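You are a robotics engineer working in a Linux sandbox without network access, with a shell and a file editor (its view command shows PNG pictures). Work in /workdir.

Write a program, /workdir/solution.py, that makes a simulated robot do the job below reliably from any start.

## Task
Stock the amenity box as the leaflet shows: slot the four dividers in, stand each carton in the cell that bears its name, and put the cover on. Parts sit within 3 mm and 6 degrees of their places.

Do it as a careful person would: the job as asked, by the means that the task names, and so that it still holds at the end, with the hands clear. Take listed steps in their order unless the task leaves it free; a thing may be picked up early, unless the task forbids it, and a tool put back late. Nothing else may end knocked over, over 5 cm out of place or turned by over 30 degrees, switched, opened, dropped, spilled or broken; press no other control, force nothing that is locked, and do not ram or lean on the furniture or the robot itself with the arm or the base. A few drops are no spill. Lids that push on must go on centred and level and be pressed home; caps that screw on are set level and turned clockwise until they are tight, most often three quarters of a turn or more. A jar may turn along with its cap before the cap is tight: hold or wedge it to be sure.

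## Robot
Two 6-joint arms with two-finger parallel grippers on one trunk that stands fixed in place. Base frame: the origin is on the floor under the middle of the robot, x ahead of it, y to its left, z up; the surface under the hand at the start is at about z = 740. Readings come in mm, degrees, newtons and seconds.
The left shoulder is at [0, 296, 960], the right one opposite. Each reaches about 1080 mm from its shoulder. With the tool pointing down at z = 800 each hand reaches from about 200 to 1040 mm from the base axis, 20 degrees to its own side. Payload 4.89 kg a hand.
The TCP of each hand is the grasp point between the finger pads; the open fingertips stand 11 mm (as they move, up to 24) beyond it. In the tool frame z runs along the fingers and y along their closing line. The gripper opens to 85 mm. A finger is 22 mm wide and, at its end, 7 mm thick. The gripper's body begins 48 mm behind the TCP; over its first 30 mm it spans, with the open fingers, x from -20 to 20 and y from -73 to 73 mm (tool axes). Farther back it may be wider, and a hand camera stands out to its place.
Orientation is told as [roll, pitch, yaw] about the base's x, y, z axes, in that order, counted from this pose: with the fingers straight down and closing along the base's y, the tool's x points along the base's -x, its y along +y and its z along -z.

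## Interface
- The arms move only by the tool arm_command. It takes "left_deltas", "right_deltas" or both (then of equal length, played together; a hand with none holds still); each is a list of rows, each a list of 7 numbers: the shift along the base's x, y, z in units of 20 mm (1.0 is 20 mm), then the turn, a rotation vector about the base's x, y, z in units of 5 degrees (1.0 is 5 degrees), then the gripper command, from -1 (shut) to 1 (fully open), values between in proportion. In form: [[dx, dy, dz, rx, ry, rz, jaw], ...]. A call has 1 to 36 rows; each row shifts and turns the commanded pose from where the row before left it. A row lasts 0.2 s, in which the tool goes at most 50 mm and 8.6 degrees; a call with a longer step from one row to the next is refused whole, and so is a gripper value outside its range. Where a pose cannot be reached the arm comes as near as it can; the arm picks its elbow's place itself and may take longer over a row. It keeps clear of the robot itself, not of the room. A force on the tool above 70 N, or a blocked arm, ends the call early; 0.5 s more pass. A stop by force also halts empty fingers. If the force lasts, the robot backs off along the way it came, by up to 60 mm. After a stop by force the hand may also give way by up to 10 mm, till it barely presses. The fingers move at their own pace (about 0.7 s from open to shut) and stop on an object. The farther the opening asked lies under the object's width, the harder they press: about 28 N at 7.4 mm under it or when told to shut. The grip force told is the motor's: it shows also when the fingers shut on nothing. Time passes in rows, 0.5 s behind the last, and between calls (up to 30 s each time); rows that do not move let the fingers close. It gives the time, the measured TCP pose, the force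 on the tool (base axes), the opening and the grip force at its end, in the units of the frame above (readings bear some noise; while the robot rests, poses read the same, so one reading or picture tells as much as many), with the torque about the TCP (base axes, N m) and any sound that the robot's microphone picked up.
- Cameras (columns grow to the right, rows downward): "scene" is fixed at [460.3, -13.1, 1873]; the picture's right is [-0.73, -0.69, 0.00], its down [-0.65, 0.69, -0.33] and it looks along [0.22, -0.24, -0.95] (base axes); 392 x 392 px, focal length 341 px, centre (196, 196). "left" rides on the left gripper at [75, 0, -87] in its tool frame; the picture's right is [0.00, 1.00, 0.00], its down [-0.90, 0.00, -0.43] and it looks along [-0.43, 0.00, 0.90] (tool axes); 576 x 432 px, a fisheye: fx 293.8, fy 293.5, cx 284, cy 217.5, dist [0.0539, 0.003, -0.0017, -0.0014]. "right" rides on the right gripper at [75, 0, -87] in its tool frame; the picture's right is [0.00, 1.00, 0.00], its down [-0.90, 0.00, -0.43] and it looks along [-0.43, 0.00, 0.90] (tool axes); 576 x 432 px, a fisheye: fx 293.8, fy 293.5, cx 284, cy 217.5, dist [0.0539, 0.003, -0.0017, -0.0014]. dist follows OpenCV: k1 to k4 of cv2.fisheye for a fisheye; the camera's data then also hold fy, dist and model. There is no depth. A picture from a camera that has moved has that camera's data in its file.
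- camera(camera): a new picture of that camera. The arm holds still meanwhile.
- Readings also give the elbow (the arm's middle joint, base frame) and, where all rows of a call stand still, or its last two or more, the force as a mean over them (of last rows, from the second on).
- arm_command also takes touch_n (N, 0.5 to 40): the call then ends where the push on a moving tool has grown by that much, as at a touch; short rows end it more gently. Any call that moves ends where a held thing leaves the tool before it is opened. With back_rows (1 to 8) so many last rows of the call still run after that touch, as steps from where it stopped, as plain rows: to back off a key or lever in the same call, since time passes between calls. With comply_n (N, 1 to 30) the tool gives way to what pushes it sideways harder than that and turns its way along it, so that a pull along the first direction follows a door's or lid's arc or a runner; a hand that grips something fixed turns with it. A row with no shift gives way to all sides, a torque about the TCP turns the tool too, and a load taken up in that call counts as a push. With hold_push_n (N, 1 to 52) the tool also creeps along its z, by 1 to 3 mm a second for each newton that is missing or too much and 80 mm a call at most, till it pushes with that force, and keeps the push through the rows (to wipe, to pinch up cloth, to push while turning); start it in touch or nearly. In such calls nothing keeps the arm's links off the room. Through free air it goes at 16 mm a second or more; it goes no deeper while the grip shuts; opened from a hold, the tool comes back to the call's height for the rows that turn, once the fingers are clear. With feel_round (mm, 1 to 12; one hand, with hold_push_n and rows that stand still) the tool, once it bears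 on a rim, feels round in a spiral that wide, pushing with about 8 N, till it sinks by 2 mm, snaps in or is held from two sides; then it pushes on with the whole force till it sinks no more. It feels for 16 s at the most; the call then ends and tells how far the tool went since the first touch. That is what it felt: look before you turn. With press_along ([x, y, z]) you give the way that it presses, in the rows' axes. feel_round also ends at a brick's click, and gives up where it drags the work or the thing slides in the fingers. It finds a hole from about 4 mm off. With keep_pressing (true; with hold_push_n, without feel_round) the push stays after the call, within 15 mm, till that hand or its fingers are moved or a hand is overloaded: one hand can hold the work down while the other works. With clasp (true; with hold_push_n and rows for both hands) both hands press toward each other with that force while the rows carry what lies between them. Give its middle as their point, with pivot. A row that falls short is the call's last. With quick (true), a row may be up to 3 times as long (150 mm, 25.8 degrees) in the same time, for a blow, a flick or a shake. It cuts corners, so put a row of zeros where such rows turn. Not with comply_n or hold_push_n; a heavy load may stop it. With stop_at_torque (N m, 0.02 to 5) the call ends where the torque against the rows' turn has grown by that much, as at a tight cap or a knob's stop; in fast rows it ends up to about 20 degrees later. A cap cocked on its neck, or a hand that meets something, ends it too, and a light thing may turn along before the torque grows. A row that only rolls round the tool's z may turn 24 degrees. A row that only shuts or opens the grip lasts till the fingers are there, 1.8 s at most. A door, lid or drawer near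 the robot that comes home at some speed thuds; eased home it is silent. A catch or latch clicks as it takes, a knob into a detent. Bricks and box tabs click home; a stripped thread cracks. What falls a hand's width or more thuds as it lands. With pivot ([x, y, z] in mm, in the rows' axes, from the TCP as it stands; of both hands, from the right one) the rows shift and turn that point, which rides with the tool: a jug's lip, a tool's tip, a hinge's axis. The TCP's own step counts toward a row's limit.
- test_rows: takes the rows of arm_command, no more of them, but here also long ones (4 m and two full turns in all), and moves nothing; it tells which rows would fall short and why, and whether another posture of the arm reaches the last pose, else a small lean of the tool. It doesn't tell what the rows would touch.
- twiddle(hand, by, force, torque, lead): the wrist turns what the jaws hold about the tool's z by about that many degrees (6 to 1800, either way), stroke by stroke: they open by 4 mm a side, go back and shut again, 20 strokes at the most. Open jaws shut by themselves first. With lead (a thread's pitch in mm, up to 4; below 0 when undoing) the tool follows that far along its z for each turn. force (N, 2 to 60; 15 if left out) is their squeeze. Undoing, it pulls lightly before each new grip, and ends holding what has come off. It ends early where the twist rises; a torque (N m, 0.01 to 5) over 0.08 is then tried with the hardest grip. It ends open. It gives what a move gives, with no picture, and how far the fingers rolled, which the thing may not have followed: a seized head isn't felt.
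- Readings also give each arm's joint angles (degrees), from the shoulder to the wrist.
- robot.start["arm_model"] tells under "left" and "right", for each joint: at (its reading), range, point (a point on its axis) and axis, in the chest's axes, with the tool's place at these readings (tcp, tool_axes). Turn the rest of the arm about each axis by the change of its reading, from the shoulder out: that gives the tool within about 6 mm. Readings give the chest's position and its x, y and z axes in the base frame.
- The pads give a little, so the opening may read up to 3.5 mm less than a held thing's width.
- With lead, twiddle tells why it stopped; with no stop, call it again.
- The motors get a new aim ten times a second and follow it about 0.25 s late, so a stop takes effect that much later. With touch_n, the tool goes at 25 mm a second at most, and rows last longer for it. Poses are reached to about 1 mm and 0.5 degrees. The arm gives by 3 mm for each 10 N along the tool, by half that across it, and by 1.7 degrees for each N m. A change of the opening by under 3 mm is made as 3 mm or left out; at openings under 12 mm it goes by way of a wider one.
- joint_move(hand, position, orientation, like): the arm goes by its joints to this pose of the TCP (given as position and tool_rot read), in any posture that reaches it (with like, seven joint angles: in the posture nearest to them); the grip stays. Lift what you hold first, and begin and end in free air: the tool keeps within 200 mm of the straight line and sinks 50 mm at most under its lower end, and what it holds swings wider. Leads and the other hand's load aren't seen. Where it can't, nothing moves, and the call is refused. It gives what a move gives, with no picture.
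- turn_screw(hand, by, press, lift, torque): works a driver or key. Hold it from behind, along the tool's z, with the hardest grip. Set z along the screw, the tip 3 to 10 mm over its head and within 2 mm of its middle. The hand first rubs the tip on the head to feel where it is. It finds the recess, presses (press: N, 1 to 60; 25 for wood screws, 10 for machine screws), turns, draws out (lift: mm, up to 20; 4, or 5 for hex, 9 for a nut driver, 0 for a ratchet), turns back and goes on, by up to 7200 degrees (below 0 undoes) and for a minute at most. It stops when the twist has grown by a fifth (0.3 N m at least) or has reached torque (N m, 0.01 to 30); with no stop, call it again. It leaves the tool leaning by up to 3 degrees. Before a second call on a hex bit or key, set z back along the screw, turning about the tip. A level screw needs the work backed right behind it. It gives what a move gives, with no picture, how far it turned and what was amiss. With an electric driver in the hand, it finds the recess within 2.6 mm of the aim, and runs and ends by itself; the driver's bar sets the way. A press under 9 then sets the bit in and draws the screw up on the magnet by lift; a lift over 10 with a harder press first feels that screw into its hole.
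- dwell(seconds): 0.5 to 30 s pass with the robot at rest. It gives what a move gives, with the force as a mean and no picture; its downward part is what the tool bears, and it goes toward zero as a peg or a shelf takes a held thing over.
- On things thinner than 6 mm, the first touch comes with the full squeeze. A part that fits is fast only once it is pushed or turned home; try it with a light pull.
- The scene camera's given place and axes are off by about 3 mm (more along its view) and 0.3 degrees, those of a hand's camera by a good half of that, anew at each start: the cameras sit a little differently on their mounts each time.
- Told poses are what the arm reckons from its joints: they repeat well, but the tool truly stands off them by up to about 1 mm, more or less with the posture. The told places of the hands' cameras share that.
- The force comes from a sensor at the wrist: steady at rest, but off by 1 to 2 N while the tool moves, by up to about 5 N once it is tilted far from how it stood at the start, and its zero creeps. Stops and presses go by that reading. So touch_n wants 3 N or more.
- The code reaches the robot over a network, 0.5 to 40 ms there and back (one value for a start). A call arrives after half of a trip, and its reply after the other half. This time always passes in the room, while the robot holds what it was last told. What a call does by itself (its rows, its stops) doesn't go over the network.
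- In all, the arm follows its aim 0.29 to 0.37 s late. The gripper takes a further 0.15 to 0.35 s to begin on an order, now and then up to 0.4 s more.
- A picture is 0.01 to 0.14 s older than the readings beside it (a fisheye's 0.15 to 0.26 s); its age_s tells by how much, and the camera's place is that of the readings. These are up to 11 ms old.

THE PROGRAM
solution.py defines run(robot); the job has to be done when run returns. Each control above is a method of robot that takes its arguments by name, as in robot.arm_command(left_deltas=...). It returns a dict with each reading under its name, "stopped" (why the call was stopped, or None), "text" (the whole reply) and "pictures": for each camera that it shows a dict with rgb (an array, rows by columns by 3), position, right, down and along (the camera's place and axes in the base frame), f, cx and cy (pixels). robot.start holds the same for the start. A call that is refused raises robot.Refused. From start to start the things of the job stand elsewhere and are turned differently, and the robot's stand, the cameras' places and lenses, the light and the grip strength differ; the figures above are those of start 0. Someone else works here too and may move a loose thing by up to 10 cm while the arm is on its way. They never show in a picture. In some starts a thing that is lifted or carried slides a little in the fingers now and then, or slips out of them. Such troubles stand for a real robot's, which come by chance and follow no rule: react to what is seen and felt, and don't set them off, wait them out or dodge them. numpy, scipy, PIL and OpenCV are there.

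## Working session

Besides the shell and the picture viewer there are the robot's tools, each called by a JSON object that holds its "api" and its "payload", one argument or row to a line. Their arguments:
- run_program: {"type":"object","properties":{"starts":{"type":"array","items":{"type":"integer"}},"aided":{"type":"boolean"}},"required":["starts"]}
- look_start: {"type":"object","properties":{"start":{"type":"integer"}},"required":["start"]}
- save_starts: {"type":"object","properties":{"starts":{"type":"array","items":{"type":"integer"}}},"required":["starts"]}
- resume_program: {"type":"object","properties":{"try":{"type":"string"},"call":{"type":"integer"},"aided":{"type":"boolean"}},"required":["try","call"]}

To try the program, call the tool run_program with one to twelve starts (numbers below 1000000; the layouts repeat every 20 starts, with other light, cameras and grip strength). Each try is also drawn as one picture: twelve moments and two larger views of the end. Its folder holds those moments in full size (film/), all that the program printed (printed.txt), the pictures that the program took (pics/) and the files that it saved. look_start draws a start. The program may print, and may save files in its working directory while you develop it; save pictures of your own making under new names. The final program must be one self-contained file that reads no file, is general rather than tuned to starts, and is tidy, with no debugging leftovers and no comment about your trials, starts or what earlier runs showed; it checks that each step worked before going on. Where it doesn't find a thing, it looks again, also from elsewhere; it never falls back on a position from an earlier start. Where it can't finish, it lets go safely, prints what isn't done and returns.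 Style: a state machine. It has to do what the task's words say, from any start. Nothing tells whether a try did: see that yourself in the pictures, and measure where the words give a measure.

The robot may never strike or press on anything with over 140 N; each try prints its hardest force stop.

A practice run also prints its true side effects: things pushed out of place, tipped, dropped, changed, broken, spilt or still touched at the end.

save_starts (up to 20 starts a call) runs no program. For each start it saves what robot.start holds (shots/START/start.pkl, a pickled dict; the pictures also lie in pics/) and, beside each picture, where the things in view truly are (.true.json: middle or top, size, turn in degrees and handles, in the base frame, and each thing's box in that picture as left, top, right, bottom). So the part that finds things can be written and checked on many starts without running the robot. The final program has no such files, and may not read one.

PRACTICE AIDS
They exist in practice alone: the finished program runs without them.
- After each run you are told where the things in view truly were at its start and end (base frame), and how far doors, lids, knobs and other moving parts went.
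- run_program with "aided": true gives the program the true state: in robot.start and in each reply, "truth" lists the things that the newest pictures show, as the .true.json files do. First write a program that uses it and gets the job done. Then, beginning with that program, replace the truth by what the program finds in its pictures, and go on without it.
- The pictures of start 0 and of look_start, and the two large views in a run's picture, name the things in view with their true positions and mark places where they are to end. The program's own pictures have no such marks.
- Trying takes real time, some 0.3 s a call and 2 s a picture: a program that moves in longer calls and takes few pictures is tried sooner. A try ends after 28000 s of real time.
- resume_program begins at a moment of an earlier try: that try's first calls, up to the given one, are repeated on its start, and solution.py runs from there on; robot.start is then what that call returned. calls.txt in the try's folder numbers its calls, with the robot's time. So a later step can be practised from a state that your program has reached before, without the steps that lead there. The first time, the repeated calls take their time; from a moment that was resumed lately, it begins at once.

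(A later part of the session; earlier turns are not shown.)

```bash
cd /workdir && ls && wc -l src/*.py && cat build.sh
```

```text
acc.py
build.sh
cam.py
core.py
data.py
dbg.py
gm.py
lg.sh
mont.py
only_div.py
pics
runs
shots
sm.sh
solution.py
src
start0
summ.py
t1.py
t10.py
t11.py
t12.py
t13.py
t2.py
t3.py
t4.py
t5.py
t6.py
t7.py
t8.py
t9.py
t_seek.py
v
x1.py
x2.py
x3.py
x4.py
x5.py
x6.py
xlib.py
  185 src/a_kit.py
  173 src/b_shapes.py
  263 src/c_see.py
  108 src/d_arm.py
  171 src/e_plan.py
  383 src/f_job.py
   79 src/z_dev.py
 1362 total
cat src/[a-m]_*.py > core.py
if [ "$1" = final ]; then cp core.py solution.py; elif [ "$1" = dev ]; then cat core.py src/z_dev.py $2 > solution.py; fi
```

```bash
cd /workdir && cat src/a_kit.py src/b_shapes.py
```

```text
"""Stock the amenity box: four dividers, nine cartons and the cover, in the leaflet's order.

Lengths are in mm and angles in degrees; poses are 4 x 4 matrices in the base frame.
A hand's frame lies at its TCP, with z up from the fingertips, y along the closing line
and the camera on the -x side. A part's frame lies in the middle of its underside.
"""
import enum
import itertools

import cv2
import numpy as np
from scipy.spatial.transform import Rotation

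# ---------------------------------------------------------------- the kit

TABLE_Z = 740.0
BASE_SIZE = (335.0, 137.0, 7.5)
WALL_OUTER = (322.2, 123.8)
WALL = 9.0
FLOOR = BASE_SIZE[2]
RIM = 29.5
RIM_CHAMFER = 2.0
ROW_PITCH = 37.0
END_COLUMN = 120.7
GROOVE_X = 86.6
GROOVE_Y = ROW_PITCH / 2
LONG_DIVIDER = (311.0, 5.0, 22.0)
SHORT_DIVIDER = (113.0, 5.0, 22.0)
LONG_CARTON = (160.0, 22.0, 34.0)
SHORT_CARTON = (55.0, 22.0, 34.0)
LONG_LABEL = (150.0, 20.0)
SHORT_LABEL = (52.0, 20.0)
COVER_SIZE = (137.0, 335.0, 40.0)
KNOB_SIZE = (22.0, 22.0, 22.0)
STAND_SIZE = (90.0, 160.0, 13.0)
STAND_SEAT = 5.0
STAND_SLOTS = ((21.0, LONG_DIVIDER), (63.0, LONG_DIVIDER),
               (-63.0, SHORT_DIVIDER), (-21.0, SHORT_DIVIDER))
LEAFLET_WIDTH = 420.0
LEAFLET_HEIGHT = 268.0
LEAFLET_LEAN = 0.55

# name, colour of carton and label, column and row of the cell
CELLS = (("shoe sponge", "black", -1, 1), ("cotton buds", "pink", -1, 0),
         ("shower cap", "blue", -1, -1), ("comb", "white", 0, 1),
         ("dental kit", "green", 0, 0), ("dental kit", "green", 0, -1),
         ("hand cream", "red", 1, 1), ("ear plugs", "purple", 1, 0),
         ("sewing kit", "yellow", 1, -1))

# hue (direction of log R/G, log B/G against the grey table): middle, half span, least strength
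HUES = {"wood": (-58, 17, 0.24), "yellow": (-82, 8, 0.40), "red": (-6, 15, 0.36),
        "pink": (17, 17, 0.20), "purple": (63, 22, 0.18), "blue": (133, 28, 0.20),
        "green": (-146, 28, 0.18)}

# ---------------------------------------------------------------- the robot

CAMERA_PLACE = np.array([-75.0, 0.0, 87.5])
CAMERA_AXES = np.array([[0.0, 1.0, 0.0], [0.9028, 0.0, 0.4301], [0.4301, 0.0, -0.9028]])
FULL_OPENING = 85.2
ROW_UNITS = np.array([20.0, 20.0, 20.0, 5.0, 5.0, 5.0])
MAX_ROWS = 36
MAX_YAW = 128.0
WRIST_HEIGHT = 242.0
WRIST_ASIDE = 134.0
WRIST_AHEAD = 100.0
ARM_LENGTH = 806.0


# ---------------------------------------------------------------- geometry

def pose(x=0.0, y=0.0, z=0.0, yaw=0.0, pitch=0.0, roll=0.0):
    matrix = np.eye(4)
    matrix[:3, :3] = Rotation.from_euler("xyz", [roll, pitch, yaw], degrees=True).as_matrix()
    matrix[:3, 3] = x, y, z
    return matrix


def inverse(matrix):
    return np.linalg.inv(matrix)


def transform(matrix, points):
    return np.asarray(points, float) @ matrix[:3, :3].T + matrix[:3, 3]


def raised(matrix, height):
    return pose(z=height) @ matrix


def at_height(matrix, z):
    return raised(matrix, z - matrix[2, 3])


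def yaw_of(matrix):
    return float(np.degrees(np.arctan2(-matrix[0, 1], matrix[1, 1])))


def wrap(angle, period=360.0):
    return (angle + period / 2) % period - period / 2


def difference(goal, now):
    """The shift and the rotation vector (base axes) that take one pose to another."""
    turn = Rotation.from_matrix(goal[:3, :3] @ now[:3, :3].T).as_rotvec(degrees=True)
    return np.r_[goal[:3, 3] - now[:3, 3], turn]


def step_pose(step):
    """The pose that a shift and a rotation vector stand for."""
    matrix = pose(*step[:3])
    matrix[:3, :3] = Rotation.from_rotvec(step[3:], degrees=True).as_matrix()
    return matrix


def step_of(matrix):
    return difference(matrix, np.eye(4))


def angles_of(matrix):
    """Yaw, pitch and roll."""
    return Rotation.from_matrix(matrix[:3, :3]).as_euler("xyz", degrees=True)[::-1]


def levelled(matrix, z):
    return pose(matrix[0, 3], matrix[1, 3], z, yaw_of(matrix))


def between(start, goal, stride, turn=7.0):
    """Evenly spaced poses after the start, up to the goal."""
    first, last = (np.r_[matrix[:3, 3], angles_of(matrix)] for matrix in (start, goal))
    count = max(np.linalg.norm((last - first)[:3]) / stride,
                np.linalg.norm((last - first)[3:]) / turn)
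    return [pose(*step) for step in np.linspace(first, last, max(1, int(np.ceil(count))) + 1)[1:]]


def ramp(value, low, high):
    return np.clip((value - low) / (high - low), 0.0, 1.0)


def block(size, x=0.0, y=0.0, z=0.0):
    """The low and the high corner of a cuboid that stands on the given point."""
    half = np.array([size[0] / 2, size[1] / 2, 0.0])
    foot = np.array([x, y, z])
    return np.array([foot - half, foot + half + [0.0, 0.0, size[2]]])


def corners(cuboid):
    return np.array(list(itertools.product(*cuboid.T)))


def lattice(xs, ys):
    return [(x, y) for x in xs for y in ys]


def tip_reach(width):
    """How far the fingertips stand beyond the TCP at an opening."""
    return float(np.interp(width, [0, 21, 32, 43, 64, 85], [24, 24, 23.3, 22.1, 17.9, 11]))


def gripper_pieces(width):
    """Convex pieces (corner points, hand frame) that cover fingers, links and palm."""
    half, tip = width / 2, -tip_reach(width)
    finger = ((half, tip), (half + 8, tip), (half + 14, tip + 17), (half + 17, tip + 40),
              (half, tip + 40))
    links = ((half + 2, tip + 41), (half + 27, tip + 41), (9, 64), (9, 75), (74, 75), (74, 50))
    pieces = [corners(block((40, 80, 40), z=60))]
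    for side in (-1, 1):
        for profile, depth in ((finger, 11.5), (links, 16.0)):
            pieces.append(np.array([(x, side * y, z) for x in (-depth, depth)
                                    for y, z in profile]))
    return pieces


def gripper_balls(width):
    """Balls (x, y, z, radius; hand frame) that stand for fingers, palm, camera and wrist."""
    half, tip = width / 2, -tip_reach(width)
    balls = [(0, 0, 85, 42), (*CAMERA_PLACE + (0, 0, 10), 30), (0, 0, 150, 50), (0, 0, 240, 70)]
    for side in (-1, 1):
        balls += [(x, side * (half + 3.5), tip + 3.5, 3.5) for x in (-7, 0, 7)]
        balls += [(x, side * (half + 4.5), tip + 12, 4.5) for x in (-7, 0, 7)]
        balls += [(x, side * (half + 7.0), tip + 24, 7.0) for x in (-5, 5)]
        balls += [(0, side * (half + 15), tip + 46, 16), (0, side * 54, 62, 20)]
    return np.array(balls, float)


# ---------------------------------------------------------------- shapes

class Shape:
    """What a thing looks like: solid blocks, sampled edges, and a sketch for the search."""

    def __init__(self, size, colour, creases=False):
        self.size, self.colour = np.array(size), colour
        self.creases = creases      # whether edges between two lit faces are looked for
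        self.blocks = []
        self.sketch = []
        self.points = np.zeros((0, 3))
        self.along = np.zeros((0, 3))
        self.faces = np.zeros((0, 2, 3))
        self.colours = np.zeros(0, dtype=str)
        self.flat = np.zeros(0, dtype=bool)

    def add_edge(self, start, end, face, other_face, colour, flat=False):
        """An edge between two faces; of a flat patch, the other face points out of it."""
        start, end = np.array(start, float), np.array(end, float)
        length = np.linalg.norm(end - start)
        count = max(5, int(length / 2.5))
        margin = min(1.5, length / 4) / length
        shares = np.linspace(margin, 1 - margin, count)[:, None]
        self.points = np.r_[self.points, start + shares * (end - start)]
        self.along = np.r_[self.along, np.tile((end - start) / length, (count, 1))]
        self.faces = np.r_[self.faces, np.tile([face, other_face], (count, 1, 1))]
        self.colours = np.r_[self.colours, [colour] * count]
        self.flat = np.r_[self.flat, [flat] * count]

    def add_patch(self, cuboid, colour):
        """The outline of a cuboid's top, as a flat patch."""
        for axis, side in itertools.product((0, 1), (0, 1)):
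            ends = cuboid.copy()
            ends[:, 2], ends[:, axis] = cuboid[1, 2], cuboid[side, axis]
            self.add_edge(*ends, (0, 0, 1), np.eye(3)[axis] * (2 * side - 1), colour, flat=True)

    def add_outline(self, cuboid, colour):
        """The twelve edges of a cuboid."""
        for first, second in ((2, 0), (2, 1), (1, 0)):
            for one, two in itertools.product((0, 1), (0, 1)):
                ends = cuboid.copy()
                ends[:, first], ends[:, second] = cuboid[one, first], cuboid[two, second]
                self.add_edge(*ends, np.eye(3)[first] * (2 * one - 1),
                              np.eye(3)[second] * (2 * two - 1), colour)


def slab_sketch(size, colour, margin=7.0):
    """A cuboid from above: the colour on its top, and not around it."""
    length, width = size[0] / 2, size[1] / 2
    xs = np.linspace(-length + 4, length - 4, max(3, int(length / 12) + 2))
    ys = np.linspace(-width + 4, width - 4, max(3, int(width / 12) + 2))
    return [(colour, size[2], 1.0, lattice(xs, ys)),
            (colour, size[2], -0.6, lattice(xs, (-width - margin, width + margin))),
            (colour, size[2], -0.4, lattice((-length - margin, length + margin), ys))]


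def carton_shape(size, colour):
    shape = Shape(size, colour, creases=True)
    shape.blocks = [block(size)]
    shape.add_outline(block(np.subtract(size, (0.4, 0.4, 0.0))), "white lit" if colour == "white" else colour)
    ring = np.array(size[:2]) / 2 + 18.0
    shape.sketch = slab_sketch(size, colour) + [
        ("table", 0.0, 0.3, lattice((-ring[0], 0, ring[0]), (-ring[1], ring[1]))
         + lattice((-ring[0], ring[0]), [0]))]
    return shape


def divider_shape(size):
    shape = Shape(size, "wood")
    shape.blocks = [block(size)]
    x, y, z = size[0] / 2, size[1] / 2, size[2]
    for side in (-1, 1):
        shape.add_edge((-x, side * y, z), (x, side * y, z), (0, 0, 1), (0, side, 0), "wood lit", True)
        for height, face in ((0.0, (0, 0, -1)), (z, (0, 0, 1))):
            shape.add_edge((side * x, -y, height), (side * x, y, height), face, (side, 0, 0), "wood lit")
    shape.sketch = [("wood", size[2] - 4, 1.0, lattice(np.linspace(-0.47, 0.47, 12) * size[0], [0]))]
    return shape


def fingertips_shape():
    """The edges of the fully open fingers that stand out in the hand's own picture."""
    shape = Shape((22.0, 100.0, 36.0), "black")
    tip = -tip_reach(FULL_OPENING)
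    for side in (-1, 1):
        y, inward = side * FULL_OPENING / 2, (0, -side, 0)
        shape.add_edge((-8.8, y, tip), (-8.8, y + side * 6, tip), (-1, 0, 0), (0, 0, -1), "black")
        shape.add_edge((-8, y, tip), (8, y, tip), inward, (0, 0, -1), "black")
        shape.add_edge((11, y, tip + 3), (11, y, tip + 33), inward, (1, 0, 0), "black")
    return shape


def box_shape(dividers=()):
    """The box, with the dividers (size and seat) that stand in it."""
    shape = Shape((*BASE_SIZE[:2], RIM), "wood")
    shape.blocks = [block(BASE_SIZE)]
    for bevel, top in ((0.0, RIM - RIM_CHAMFER), (RIM_CHAMFER, RIM)):
        length, width = np.subtract(WALL_OUTER, 2 * bevel)
        wall, height = WALL - bevel, top - FLOOR
        for side in (-1, 1):
            shape.blocks += [block((length, wall, height), y=side * (width - wall) / 2, z=FLOOR),
                             block((wall, width, height), x=side * (length - wall) / 2, z=FLOOR)]
    shape.add_outline(block(BASE_SIZE), "wood")
    shape.add_outline(block((*WALL_OUTER, RIM - RIM_CHAMFER - FLOOR), z=FLOOR), "wood")
    for _, colour, column, row in CELLS:
        label = block((*(SHORT_LABEL if column else LONG_LABEL), 0.0),
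                      column * END_COLUMN, row * ROW_PITCH, FLOOR)
        shape.add_patch(label, f"{colour} plain")
    for size, seat in dividers:
        shape.add_patch(np.sort(transform(seat, block(size)), axis=0), "lit")
    return shape


def box_sketch(stocked):
    """The box from above, with cartons in the cells whose numbers are given."""
    rim = (lattice(np.linspace(-150, 150, 9), (-57, 57)) + lattice((-156, 156), (-35, 0, 35)))
    around = (lattice(np.linspace(-150, 150, 7), (-82, 82)) + lattice((-182, 182), (-35, 0, 35)))
    sketch = [("wood", RIM, 0.4, rim), ("wood", FLOOR, -0.3, around)]
    for number, (_, colour, column, row) in enumerate(CELLS):
        xs = column * END_COLUMN + np.array((-15, 0, 15) if column else (-65, -45, 45, 65))
        height = FLOOR + (SHORT_CARTON[2] if number in stocked else 0.0)
        sketch.append((colour, height, 0.6 / len(CELLS),
                       lattice(xs, row * ROW_PITCH + np.array((-5, 5)))))
    return sketch


def cover_shape():
    shape = Shape(COVER_SIZE, "wood", creases=True)
    shape.blocks = [block(COVER_SIZE), block(KNOB_SIZE, z=COVER_SIZE[2])]
    shape.add_outline(block(COVER_SIZE), "wood")
    shape.sketch = slab_sketch(COVER_SIZE, "wood", margin=9.0)
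    shape.sketch[0] = ("wood", COVER_SIZE[2], 1.0,
                       lattice(np.linspace(-63, 63, 7), np.linspace(-162, 162, 10)))
    return shape


def stand_shape():
    shape = Shape(STAND_SIZE, "wood")
    shape.blocks = [block(STAND_SIZE)]
    shape.add_outline(block(STAND_SIZE), "wood")
    return shape


def stand_sketch(slots):
    """The stand from above, with dividers in the slots whose numbers are given."""
    top = STAND_SEAT + LONG_DIVIDER[2]
    sketch = [("wood", STAND_SIZE[2], 0.6, lattice((-39, 0, 39), np.linspace(-74, 74, 7))),
              ("wood", STAND_SIZE[2], -0.5, lattice((-30, 0, 30), (-92, 92))),
              ("wood", STAND_SIZE[2], -0.5, lattice((-54, 54), (-42, 0, 42)))]
    xs = np.r_[np.linspace(-150, -65, 5), np.linspace(65, 150, 5)]
    ys = [y for number, (y, size) in enumerate(STAND_SLOTS)
          if number in slots and size == LONG_DIVIDER]
    sketch.append(("wood", top - 5, 0.4, lattice(xs, ys)) if ys
                  else ("wood", STAND_SIZE[2], 0.4, lattice((-39, 39), (-74, -42, 0, 42, 74))))
    return sketch


def leaflet_shape():
    """The leaflet's frame lies in the middle of its lower edge; it leans back along +x."""
    shape = Shape((LEAFLET_HEIGHT * LEAFLET_LEAN, LEAFLET_WIDTH, LEAFLET_HEIGHT), "paper")
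    half = LEAFLET_WIDTH / 2
    for z in np.arange(0.0, LEAFLET_HEIGHT, 30.0):
        front = z * LEAFLET_LEAN
        shape.blocks.append(np.array([[front, -half, z], [210.0, half, z + 30.0]]))
    ys = np.linspace(-half + 6, half - 6, 12)
    shape.sketch = [("paper", 9.0, 0.4, lattice([6.0], ys)),
                    ("paper", 3.0, -0.5, lattice([-9.0], ys))]
    for z in (30.0, 70.0, 110.0):
        x = [z * LEAFLET_LEAN]
        shape.sketch += [("paper", z, 0.2, lattice(x, (-half + 5, -70, 70, half - 5))),
                         ("paper", z, -0.17, lattice(x, (-half - 12, half + 12)))]
    return shape
```

```bash
cd /workdir && cat src/c_see.py
```

```text
# ---------------------------------------------------------------- pictures

def sample(image, pixels):
    """Values of an image at (column, row) places of any array shape."""
    flat = pixels.reshape(-1, 2).astype(np.float32)
    padded = np.resize(flat, (-(-len(flat) // 512), 512, 2))
    values = cv2.remap(image, padded, None, cv2.INTER_LINEAR, borderMode=cv2.BORDER_CONSTANT)
    values = values.reshape(-1, *image.shape[2:])[:len(flat)]
    return values.reshape(pixels.shape[:-1] + image.shape[2:])


def hidden(eye, points, things):
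    """Which of the points lie behind a block of these things, seen from the eye."""
    result = np.zeros(len(points), dtype=bool)
    for shape, where in things:
        way = (points - eye) @ where[:3, :3]
        way = np.where(np.abs(way) < 1e-9, 1e-9, way).T
        bounds = np.array(shape.blocks) + [[0.3], [-0.3]] - (eye - where[:3, 3]) @ where[:3, :3]
        shares = bounds[..., None] / way
        enter, leave = shares.min(1).max(1), shares.max(1).min(1)
        result |= ((enter < leave) & (enter < 1.0) & (leave > 0.0)).any(0)
    return result


class View:
    """A hand camera's picture, with its lens and its colours set against the grey table."""

    def __init__(self, picture, width, grey=None, mount=np.zeros(3)):
        self.axes = np.array([picture["right"], picture["down"], picture["along"]], float)
        self.focal = np.array([picture["f"], picture.get("fy", picture["f"])])
        self.centre = np.array([picture["cx"], picture["cy"]])
        self.dist = picture.get("dist", np.zeros(4))
        self.hand = np.eye(4)
        self.hand[:3, :3] = Rotation.from_matrix(self.axes.T @ CAMERA_AXES).as_matrix()
        self.hand[:3, 3] = picture["position"] - self.hand[:3, :3] @ CAMERA_PLACE
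        self.eye = transform(self.hand, CAMERA_PLACE + mount)
        self.image = cv2.GaussianBlur(picture["rgb"].astype(np.float32), (0, 0), 0.7)
        self.free = self._free_pixels(width)
        logs = np.log(self.image + 4.0)
        self.grey = self._table_grey(logs, grey)
        logs -= self.grey
        self.level = logs[..., 1]
        self.tint = logs[..., 0] - self.level, logs[..., 2] - self.level
        self._evidence = {}

    def project(self, points):
        local = (np.asarray(points, float) - self.eye) @ self.axes.T
        radius = np.hypot(local[..., 0], local[..., 1]) + 1e-9
        angle = np.minimum(np.arctan2(radius, local[..., 2]), 1.6)
        bent = angle * np.polyval(np.r_[self.dist[::-1], 1.0], angle * angle)
        return self.centre + self.focal * local[..., :2] * (bent / radius)[..., None]

    def _free_pixels(self, width):
        """1 where the picture shows the room, 0 where it shows the gripper or the lens's rim."""
        rows, columns = self.image.shape[:2]
        free = np.zeros((rows, columns), np.uint8)
        cv2.circle(free, tuple(int(c) for c in self.centre), int(1.12 * self.focal[0]), 1, -1)
        free[:3], free[-3:], free[:, :3], free[:, -3:] = 0, 0, 0, 0
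        for piece in gripper_pieces(width):
            outline = self.project(transform(self.hand, piece))
            cv2.fillConvexPoly(free, cv2.convexHull(np.round(outline).astype(np.int32)), 0)
        free[int(self.centre[1] + 0.6 * self.focal[1]):] = 0
        return free.astype(np.float32)

    def _table_grey(self, logs, earlier):
        """The table's log colour; the camera's earlier value serves where little of it shows."""
        xs, ys = np.meshgrid(np.arange(450.0, 1000.0, 5.0), np.arange(-600.0, 600.0, 5.0))
        pixels = self.project(np.stack([xs, ys, np.full_like(xs, TABLE_Z)], -1)).reshape(-1, 2)
        values = sample(logs, pixels)[sample(self.free, pixels) > 0.99]
        cast = np.zeros(3) if earlier is None else earlier - earlier[1]
        tints = values - values[:, 1:2] - cast
        values = values[np.abs(tints).max(1, initial=0.0) < (0.3 if earlier is None else 0.12)]
        if len(values) >= 200:
            return np.median(values, axis=0)
        return np.median(logs.reshape(-1, 3), axis=0) if earlier is None else earlier

    def evidence(self, colour):
        """How well each pixel agrees with a colour, from 0 to 1."""
        if colour not in self._evidence:
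            self._evidence[colour] = self._weigh(colour).astype(np.float32)
        return self._evidence[colour]

    def _weigh(self, colour):
        strength = np.hypot(*self.tint)
        if colour == "lit":
            return 2.5 * (self.level + self.tint[0])
        if colour == "plain":
            return 1.0 - self.evidence("wood")
        if colour == "paper":
            return cv2.dilate(ramp(strength, 0.25, 0.15) * ramp(self.level, 0.05, 0.25),
                              np.ones((3, 3)))
        if colour == "white":
            return ramp(strength, 0.28, 0.16) * ramp(self.level, 0.08, 0.36)
        if colour == "black":
            return ramp(strength, 0.28, 0.16) * ramp(self.level, -0.3, -0.62)
        if colour == "table":
            return ramp(strength, 0.16, 0.09) * ramp(np.abs(self.level + 0.15), 0.62, 0.45)
        middle, span, least = HUES[colour]
        off = np.abs(wrap(np.degrees(np.arctan2(self.tint[1], self.tint[0])) - middle))
        return ramp(off, span + 3.0, span - 3.0) * ramp(strength, 0.6 * least, 1.3 * least)


def top_view(views, colour, z, xs, ys, screens):
    """The evidence for a colour on a level plane, blended from the views that see each spot."""
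    grid = np.stack([*np.meshgrid(xs, ys, indexing="ij"), np.full((len(xs), len(ys)), z)], -1)
    total, weights = np.zeros(grid.shape[:2]), np.full(grid.shape[:2], 1e-9)
    for view in views:
        pixels = view.project(grid)
        free = view.free.copy()
        for shape, where in screens:
            points = np.concatenate([corners(cuboid) for cuboid in shape.blocks])
            outline = np.round(view.project(transform(where, points))).astype(np.int32)
            cv2.fillConvexPoly(free, cv2.convexHull(outline), 0.0)
        weight = sample(free, pixels) * (300.0 / np.linalg.norm(grid - view.eye, axis=-1)) ** 4
        unprinted = cv2.morphologyEx(view.evidence(colour), cv2.MORPH_CLOSE, np.ones((5, 5)))
        total += weight * sample(unprinted, pixels)
        weights += weight
    return (total / weights).astype(np.float32)


def scan(views, sketch, area, cell, yaws, screens, barred):
    """Try a sketch at every place of a grid and every yaw; gives the best score and pose."""
    pad = int(max(np.hypot(*point) for *_, points in sketch for point in points) / cell) + 2
    xs, ys = (low + cell * np.arange(-pad, int((high - low) / cell) + 1 + pad)
              for low, high in area)
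    maps = {key: top_view(views, *key, xs, ys, screens) for key in {part[:2] for part in sketch}}
    xs, ys = xs[pad:-pad], ys[pad:-pad]
    penalty = np.zeros((len(xs), len(ys)), np.float32)
    for spot, radius in barred:
        penalty[np.hypot(xs[:, None] - spot[0], ys[None, :] - spot[1]) < radius] = -2.0
    best = (-np.inf, None)
    for yaw in yaws:
        turn, score = pose(yaw=yaw)[:2, :2], penalty.copy()
        for colour, z, weight, points in sketch:
            part = np.zeros_like(score)
            for i, j in np.round(np.array(points) @ turn.T / cell).astype(int) + pad:
                part += maps[colour, z][i:i + len(xs), j:j + len(ys)]
            score += part * (weight / len(points))
        i, j = np.unravel_index(score.argmax(), score.shape)
        if score[i, j] > best[0]:
            best = (float(score[i, j]), pose(xs[i], ys[j], TABLE_Z, yaw))
    return best


def around(where, radius):
    return [(middle - radius, middle + radius) for middle in where[:2, 3]]


def seek(views, sketch, area, yaws, screens=(), barred=(), lift=0.0):
    """The score (1 at best) and the pose of a sketch's best match within an area."""
    sketch = [(colour, TABLE_Z + lift + z, weight, points) for colour, z, weight, points in sketch]
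    _, rough = scan(views, sketch, area, 4.0, yaws, screens, barred)
    yaws = yaw_of(rough) + np.arange(-6.0, 6.1, 1.0)
    score, found = scan(views, sketch, around(rough, 8.0), 1.0, yaws, screens, barred)
    return score, raised(found, lift)


class Fit:
    """A fitted pose, the share of the edges in view that bear it out, and its spread."""

    def __init__(self, where, support=0.0, count=0, spread=np.full(6, np.inf)):
        self.pose, self.support, self.count, self.spread = where, support, count, spread

    def sound(self, least):
        return self.support >= least and self.count >= 20


def edges_in_view(view, shape, where, others):
    """The shape's edge points that the view shows, with their outward normals in the picture."""
    points, turn = transform(where, shape.points), where[:3, :3]
    faces = shape.faces @ turn.T
    sight = view.eye - points
    facing = np.einsum("nij,nj->ni", faces, sight / np.linalg.norm(sight, axis=1)[:, None])
    crease = (facing > 0).all(1) & ~shape.flat
    upper = faces[:, 0, 2] >= faces[:, 1, 2]
    first = shape.flat | np.where(crease, upper, facing[:, 0] > 0)
    outward = np.where(first[:, None], faces[:, 1], faces[:, 0])
    seen = np.where(shape.flat, facing[:, 0] > 0, (facing > 0).any(1))
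    seen &= ~crease | (shape.creases & (facing.min(1) > 0.12) & (faces[:, :, 2].max(1) > 0.7))
    pixels = view.project(points)
    tangent = view.project(points + shape.along @ turn.T) - pixels
    normal = tangent[:, ::-1] * [1, -1] / (np.linalg.norm(tangent, axis=1)[:, None] + 1e-9)
    normal *= np.sign(np.sum(normal * (view.project(points + outward) - pixels), 1))[:, None]
    for offset in (-2.5, 2.5):
        seen &= sample(view.free, pixels + offset * normal) > 0.99
    seen[seen] = ~hidden(view.eye, points[seen], [(shape, where), *others])
    for offset in (-1.2, 1.2):
        beside, flat = points + offset * outward, seen & shape.flat
        seen[flat] = ~hidden(view.eye, beside[flat], [(shape, where)])
        seen[seen] = ~hidden(view.eye, beside[seen], others)
    alike = [(other, at) for other, at in [(shape, where), *others] if other.colour == shape.colour]
    outline = seen & ~crease & ~shape.flat
    seen[outline] = ~hidden(view.eye, (points - 0.8 * sight)[outline], alike)
    colours = np.where(crease, "lit", shape.colours)
    return shape.points[seen], pixels[seen], normal[seen], colours[seen]


def match_edges(view, pixels, normals, colours, reach):
    """The strongest step out of each point's colour along its normal: offset and strength."""
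    offsets = np.arange(-reach - 2.5, reach + 2.51, 0.5)
    lines = pixels[:, None] + offsets[None, :, None] * normals[:, None]
    profile = sample(view.image, lines) / np.exp(view.grey[1])
    contrast = np.linalg.norm(profile[:, 6:-4] - profile[:, 4:-6], axis=-1)
    drop = np.zeros_like(contrast)
    for colour in set(colours):
        cues = np.array([sample(view.evidence(cue), lines[colours == colour])
                         for cue in colour.split()])
        drop[colours == colour] = (cues[..., :-10] - cues[..., 10:]).max(0)
    offsets = offsets[5:-5]
    peak = np.zeros(contrast.shape, dtype=bool)
    peak[:, 1:-1] = (contrast[:, 1:-1] >= contrast[:, :-2]) & (contrast[:, 1:-1] > contrast[:, 2:])
    merit = np.sqrt(contrast) * ramp(drop, 0.05, 0.5) * peak * (sample(view.free, lines[:, 5:-5]) > 0.99)
    best = np.clip((merit * (1 - 0.4 * (offsets / reach) ** 2)).argmax(1), 1, len(offsets) - 2)
    rows = np.arange(len(best))
    before, middle, after = (contrast[rows, best + k] for k in (-1, 0, 1))
    fine = np.clip(0.25 * (before - after) / np.minimum(before - 2 * middle + after, -1e-6), -0.3, 0.3)
    return offsets[best] + fine, ramp(merit[rows, best], 0.08, 0.3)


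def fit_edges(views, shape, guess, leeway, others=(), reaches=(8, 5, 3, 2, 2)):
    """Fit a shape's edges to the views; leeway is how far each of the six axes may be off."""
    where, stiffness = guess, np.diag(1.0 / np.square(leeway))
    result = Fit(guess)
    for reach in reaches:
        misses, slopes, weights, creases = [], [], [], []
        for view in views:
            points, pixels, normals, colours = edges_in_view(view, shape, where, others)
            if len(points) < 5:
                continue
            miss, weight = match_edges(view, pixels, normals, colours, reach)
            moved = [view.project(transform(where @ step_pose(0.01 * axis), points))
                     for axis in np.eye(6)]
            slopes.append(np.sum((np.array(moved) - pixels) * normals, -1).T / 0.01)
            misses.append(miss)
            weights.append(weight)
            creases.append(colours == "lit")
        if not misses:
            return Fit(guess)
        misses, slopes, weights, creases = map(np.concatenate, (misses, slopes, weights, creases))
        drift, step = step_of(inverse(guess) @ where), np.zeros(6)
        for scale in np.geomspace(reach, max(0.5, reach / 6), 6):
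            trust = weights / (1 + ((misses - slopes @ step) / scale) ** 2) ** 2
            normal = slopes.T @ (trust[:, None] * slopes) + stiffness
            step = np.linalg.solve(normal, slopes.T @ (trust * misses) - stiffness @ drift)
        where = where @ step_pose(step)
        agree = ((np.abs(misses - slopes @ step) < 1.0) & (weights > 0.2))[~creases]
        result = Fit(where, agree.sum() / max(1, len(agree)), int(agree.sum()),
                     np.sqrt(np.diag(np.linalg.inv(normal))))
    return result


def fit_nearby(views, shape, guess, leeway, others, shifts, good=0.85):
    """The best fit from several starts, shifted in the shape's own frame."""
    best = Fit(guess)
    for shift in shifts:
        fit = fit_edges(views, shape, guess @ pose(*shift), leeway, others)
        if fit.support * fit.count > 1.05 * best.support * best.count:
            best = fit
        if best.support > good and best.spread[:2].max() < 0.6:
            break
    return best
```

```bash
cd /workdir && cat src/d_arm.py src/e_plan.py
```

```text
# ---------------------------------------------------------------- the arms

class Arm:
    """One arm with its gripper and its camera."""

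    def __init__(self, robot, side):
        self.robot, self.side = robot, side
        self.sign = 1.0 if side == "left" else -1.0
        self.shoulder = (np.array(robot.start["chest position"], float)
                         + robot.start["arm_model"][side]["point"][0])
        self.opening = FULL_OPENING
        self.mount = np.zeros(3)
        self.grey = None
        self._read(robot.start)
        self.aim = self.pose

    def _read(self, reply):
        self.pose = pose(*reply[f"{self.side}_position"], *reply[f"{self.side}_tool_rot"][::-1])
        self.force = np.array(reply[f"{self.side}_wrist_force"])
        self.torque = np.array(reply[f"{self.side}_ft_torque"])
        self.width = reply[f"{self.side}_width"]
        self.grip = reply[f"{self.side}_gripper_force"]

    def _play(self, steps, **options):
        """Send steps as rows; gives the reason for a stop, or None."""
        jaw = float(np.clip(2 * self.opening / FULL_OPENING - 1, -1, 1))
        rows = [[*(step / ROW_UNITS).tolist(), jaw] for step in steps]
        for first in range(0, len(rows), MAX_ROWS):
            deltas = {f"{self.side}_deltas": rows[first:first + MAX_ROWS]}
            reply = self.robot.arm_command(**deltas, **options)
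            self._read(reply)
            if reply["stopped"]:
                return reply["stopped"]
        return None

    def move(self, *goals, stride=30.0, rest=0, **options):
        """Go through the poses. Rows shift the commanded pose, so that one is kept track of."""
        path = [self.aim]
        for goal in goals:
            path += between(path[-1], goal, stride, turn=0.24 * stride)
        steps = [difference(after, before) for before, after in zip(path, path[1:])]
        stopped = self._play(steps + [np.zeros(6)] * rest, **options)
        self.aim = at_height(path[-1], self.pose[2, 3]) if stopped else path[-1]
        miss = difference(self.pose, self.aim)
        if np.linalg.norm(miss[:3]) > 2.5 or np.linalg.norm(miss[3:]) > 1.5:
            self.aim = self.pose
        else:
            self.aim = pose(*(0.15 * miss[:3])) @ self.aim
        return stopped

    def rise(self, height, **options):
        return self.move(raised(self.aim, height), **options)

    def feel(self, goal, force=5.0, stride=2.0):
        """Go slowly to the goal, or until the hand touches something."""
        return self.move(goal, stride=stride, touch_n=force)

    def set_opening(self, opening):
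        self.opening = opening
        self._play([np.zeros(6)] * 4)

    def trim(self, goal, length):
        """Step aside and back until a part of this length is lined up with the goal."""
        for attempt in range(6):
            if abs(np.radians(yaw_of(goal) - yaw_of(self.pose))) * length < 0.6 + 0.05 * attempt:
                break
            self.move(goal @ pose(yaw=(0.8 + 0.13 * attempt) * (-1) ** attempt), goal)
        for attempt in range(6):
            miss = difference(goal, self.pose)[:3] @ levelled(goal, 0.0)[:3, :3]
            if np.hypot(miss[0] / 2, miss[1]) < 0.3 + 0.03 * attempt:
                break
            self.move(goal @ pose(yaw=100.0 * attempt) @ pose(x=1.8) @ pose(yaw=-100.0 * attempt), goal)

    def look(self):
        picture = self.robot.camera(camera=self.side)["pictures"][self.side]
        view = View(picture, self.width, self.grey, self.mount)
        self.grey = view.grey
        return view

    def calibrate(self, views):
        """Find how the camera sits on its mount from where it shows the open fingertips."""
        fits = []
        for view in views:
            free, view.free = view.free, np.ones_like(view.free)
            fit = fit_edges([view], fingertips_shape(), view.hand, (4, 4, 4, 0.01, 0.01, 0.01),
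                            reaches=(12, 8, 4, 2, 2))
            fits.append((fit.support, (inverse(view.hand) @ fit.pose)[:3, 3]))
            view.free = free
        support, offset = max(fits, key=lambda entry: entry[0])
        if support > 0.8:
            self.mount = self.mount - offset
            for view in views:
                view.eye = transform(view.hand, CAMERA_PLACE + self.mount)

    def overreach(self, hand):
        """By how much the arm is too short for a pose (below zero where it reaches)."""
        wrist = transform(hand, (0, 0, WRIST_HEIGHT)) - self.shoulder
        radius = max(np.hypot(*wrist[:2]), WRIST_ASIDE + 1.0)
        heading = np.arctan2(wrist[1], wrist[0]) + self.sign * np.arcsin(WRIST_ASIDE / radius)
        across = np.array([-np.sin(heading), np.cos(heading), 0.0])
        ahead = np.cross(across, hand[:3, 2])
        end = wrist - WRIST_AHEAD * ahead / np.linalg.norm(ahead)
        return float(np.linalg.norm(end - (end @ across) * across)) - ARM_LENGTH

    def parking(self):
        return pose(420.0, self.sign * 500.0, TABLE_Z + 280.0)


# ---------------------------------------------------------------- things and plans

class Thing:
    """A thing on the table, and its pose (None while unknown), which follows what carries it."""

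    def __init__(self, name, shape):
        self.name, self.shape = name, shape
        self.carrier, self.local = None, None

    @property
    def known(self):
        return self.local is not None and getattr(self.carrier, "known", True)

    @property
    def pose(self):
        return self.local if self.carrier is None else self.carrier.pose @ self.local

    def put(self, where, carrier=None):
        self.carrier = carrier
        self.local = where if carrier is None else inverse(carrier.pose) @ where


class Part(Thing):
    """A thing that goes into the box, and the way it is handled."""

    offsets = (0.0,)        # places to grip, along the hand's x from the part's middle
    pitches = (0.0, 8.0, -8.0, 16.0, -16.0, 24.0, -24.0, 32.0, -32.0)
    bite = 10.0             # how far the fingertips reach below its top
    margin = 7.0            # gap at each finger on the way down
    squeeze = 0.0           # opening to ask for the grip
    hover = RIM + 20.0      # height of its underside over the table, above its seat
    drop = 2.5              # it is let go once it is this near to its seat
    lead = 0.0              # shift along the hand's x that shows it and the box best
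    play = (0.5, 2.0, 1.5, 0.3, 0.5, 1.0)

    def __init__(self, name, shape, seat):
        super().__init__(name, shape)
        self.seat, self.show = seat, seat
        self.top, self.across = shape.blocks[-1][1, 2], np.ptp(shape.blocks[-1][:, 1])
        self.seated = False
        self.tries = 0


class Divider(Part):
    hover = RIM + 30.0
    play = (6.0, 0.7, 1.0, 0.1, 0.2, 0.5)

    def __init__(self, name, size, seat):
        super().__init__(name, divider_shape(size), seat)
        self.show = seat.copy()
        middles = np.subtract(WALL_OUTER, WALL + RIM_CHAMFER) / 2
        if size == LONG_DIVIDER:
            self.offsets, self.lead, self.tilt = (-70.0,), -22.0, 3.5
            self.show[1, 3] = 0.0
            self.walls = [pose(0.0, side * middles[1], RIM) for side in (-1, 1)]
        else:
            self.lead, self.tilt = -33.0, 6.0
            self.show[0, 3] *= 0.65
            self.walls = [pose(side * middles[0], 0.0, RIM, 90.0) for side in (-1, 1)]


class Carton(Part):
    squeeze = 18.0
    drop = 6.0
    play = (6.0, 1.0, 2.0, 0.3, 3.0, 1.0)

    def __init__(self, name, colour, column, row):
        size = SHORT_CARTON if column else LONG_CARTON
        seat = pose(column * END_COLUMN, row * ROW_PITCH, FLOOR)
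        super().__init__(f"{name} carton", carton_shape(size, colour), seat)
        self.colour = colour
        self.offsets = (0.0, 8.0, -8.0) if column else (0.0, 20.0, -20.0, 40.0, -40.0)


class Cover(Part):
    pitches = (0.0,)
    bite = 16.0
    margin = 10.0
    hover = RIM + 24.0
    lead = 35.0
    play = (4.0, 0.5, 3.0, 0.2, 2.0, 3.0)

    def __init__(self):
        super().__init__("cover", cover_shape(), pose(z=FLOOR, yaw=90.0))


class Grasp:
    """Which arm takes a part, the hand's pose in the part's frame, and the part's turn in its seat."""

    def __init__(self, arm, hand, turn):
        self.arm, self.hand, self.turn = arm, hand, turn


def solids(things):
    return [(thing.shape, thing.pose) for thing in things]


def part_balls(shape, held):
    """Points (as balls, hand frame) along the lower edges of a held part, which may sag."""
    low, high = shape.blocks[0]
    xs, ys = (np.linspace(low[k], high[k], int((high[k] - low[k]) / 15) + 2) for k in (0, 1))
    outline = lattice(xs, ys[[0, -1]]) + lattice(xs[[0, -1]], ys)
    points = transform(held, [(x, y, 0.0) for x, y in outline])
    points[:, 2] -= 0.1 * np.abs(points[:, 0])
    return np.c_[points, np.zeros(len(points))]


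def clearance(balls, hands, obstacles):
    """The least gap between balls that ride on the hand, at these poses, and the obstacles."""
    centres = np.concatenate([transform(hand, balls[:, :3]) for hand in hands])
    radii = np.tile(balls[:, 3], len(hands))
    least = (centres[:, 2] - radii).min() - TABLE_Z
    for shape, where in obstacles:
        local = transform(inverse(where), centres)
        for low, high in shape.blocks:
            outside = np.maximum(low - local, local - high)
            gaps = np.linalg.norm(np.maximum(outside, 0), axis=1) + np.minimum(outside.max(1), 0)
            least = min(least, (gaps - radii).min())
    return float(least)


def plan_grasp(arms, part, seat, obstacles):
    """The best grasp that is clear and in reach both where the part stands and at its seat."""
    balls = gripper_balls(part.across + 2 * part.margin)
    options = []
    for arm, offset, pitch, flip, turn in itertools.product(
            arms, part.offsets, part.pitches, (0.0, 180.0), (0.0, 180.0)):
        depth = part.bite - 7.0 * abs(np.sin(np.radians(pitch)))
        hand = (pose(yaw=flip) @ pose(offset, 0.0, part.top - depth, pitch=pitch)
                @ pose(z=tip_reach(part.across)))
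        taking, leaving = part.pose @ hand, seat @ pose(yaw=turn) @ hand
        yaws = np.abs([yaw_of(taking), yaw_of(leaving)])
        if yaws.max() > MAX_YAW or max(arm.overreach(raised(taking, 45.0)),
                                       arm.overreach(raised(leaving, 45.0))) > 0:
            continue
        cost = (abs(pitch) + 0.25 * abs(offset - part.offsets[0]) + 0.03 * yaws.sum()
                + 0.01 * abs(yaw_of(taking) - yaw_of(leaving)) + 12.0 * arms.index(arm))
        options.append((cost, taking, Grasp(arm, hand, turn)))
    best, least = None, np.inf
    for cost, taking, grasp in sorted(options, key=lambda option: option[0]):
        if cost >= least:
            break
        gap = clearance(balls, [taking, raised(taking, 40.0)], obstacles)
        cost += 5.0 * max(0.0, 4.0 - gap)
        if gap > -3.0 and cost < least:
            best, least = grasp, cost
    return best


def plan_route(start, goal, balls, obstacles):
    """Poses that lead to the goal: straight if that is clear, else over or round what is in the way."""
    ends = [clearance(balls, [end], obstacles) for end in (start, goal)]
    best, widest = None, -np.inf
    for rise, detour in ((None, 0), (0, 0), (25, 0), (50, 0), (0, 80), (25, 80), (50, 160), (100, 160)):
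        route = [goal]
        if rise is not None:
            z = max(start[2, 3], goal[2, 3]) + rise
            route = [at_height(start, z), at_height(goal, z), goal]
            if detour:
                legs = between(route[0], route[1], 5.0)
                route.insert(1, pose(x=-detour) @ legs[len(legs) // 2])
        level = [start, goal] if rise is None else route[:-1]
        path = [step for leg in zip(level, level[1:]) for step in between(*leg, 12.0, 4.0)]
        gap = clearance(balls, [level[0], *path], obstacles)
        if gap >= (min(12.0, *ends) - 0.5 if rise is None else 10.0):
            return route
        if gap > widest:
            best, widest = route, gap
    return best
```

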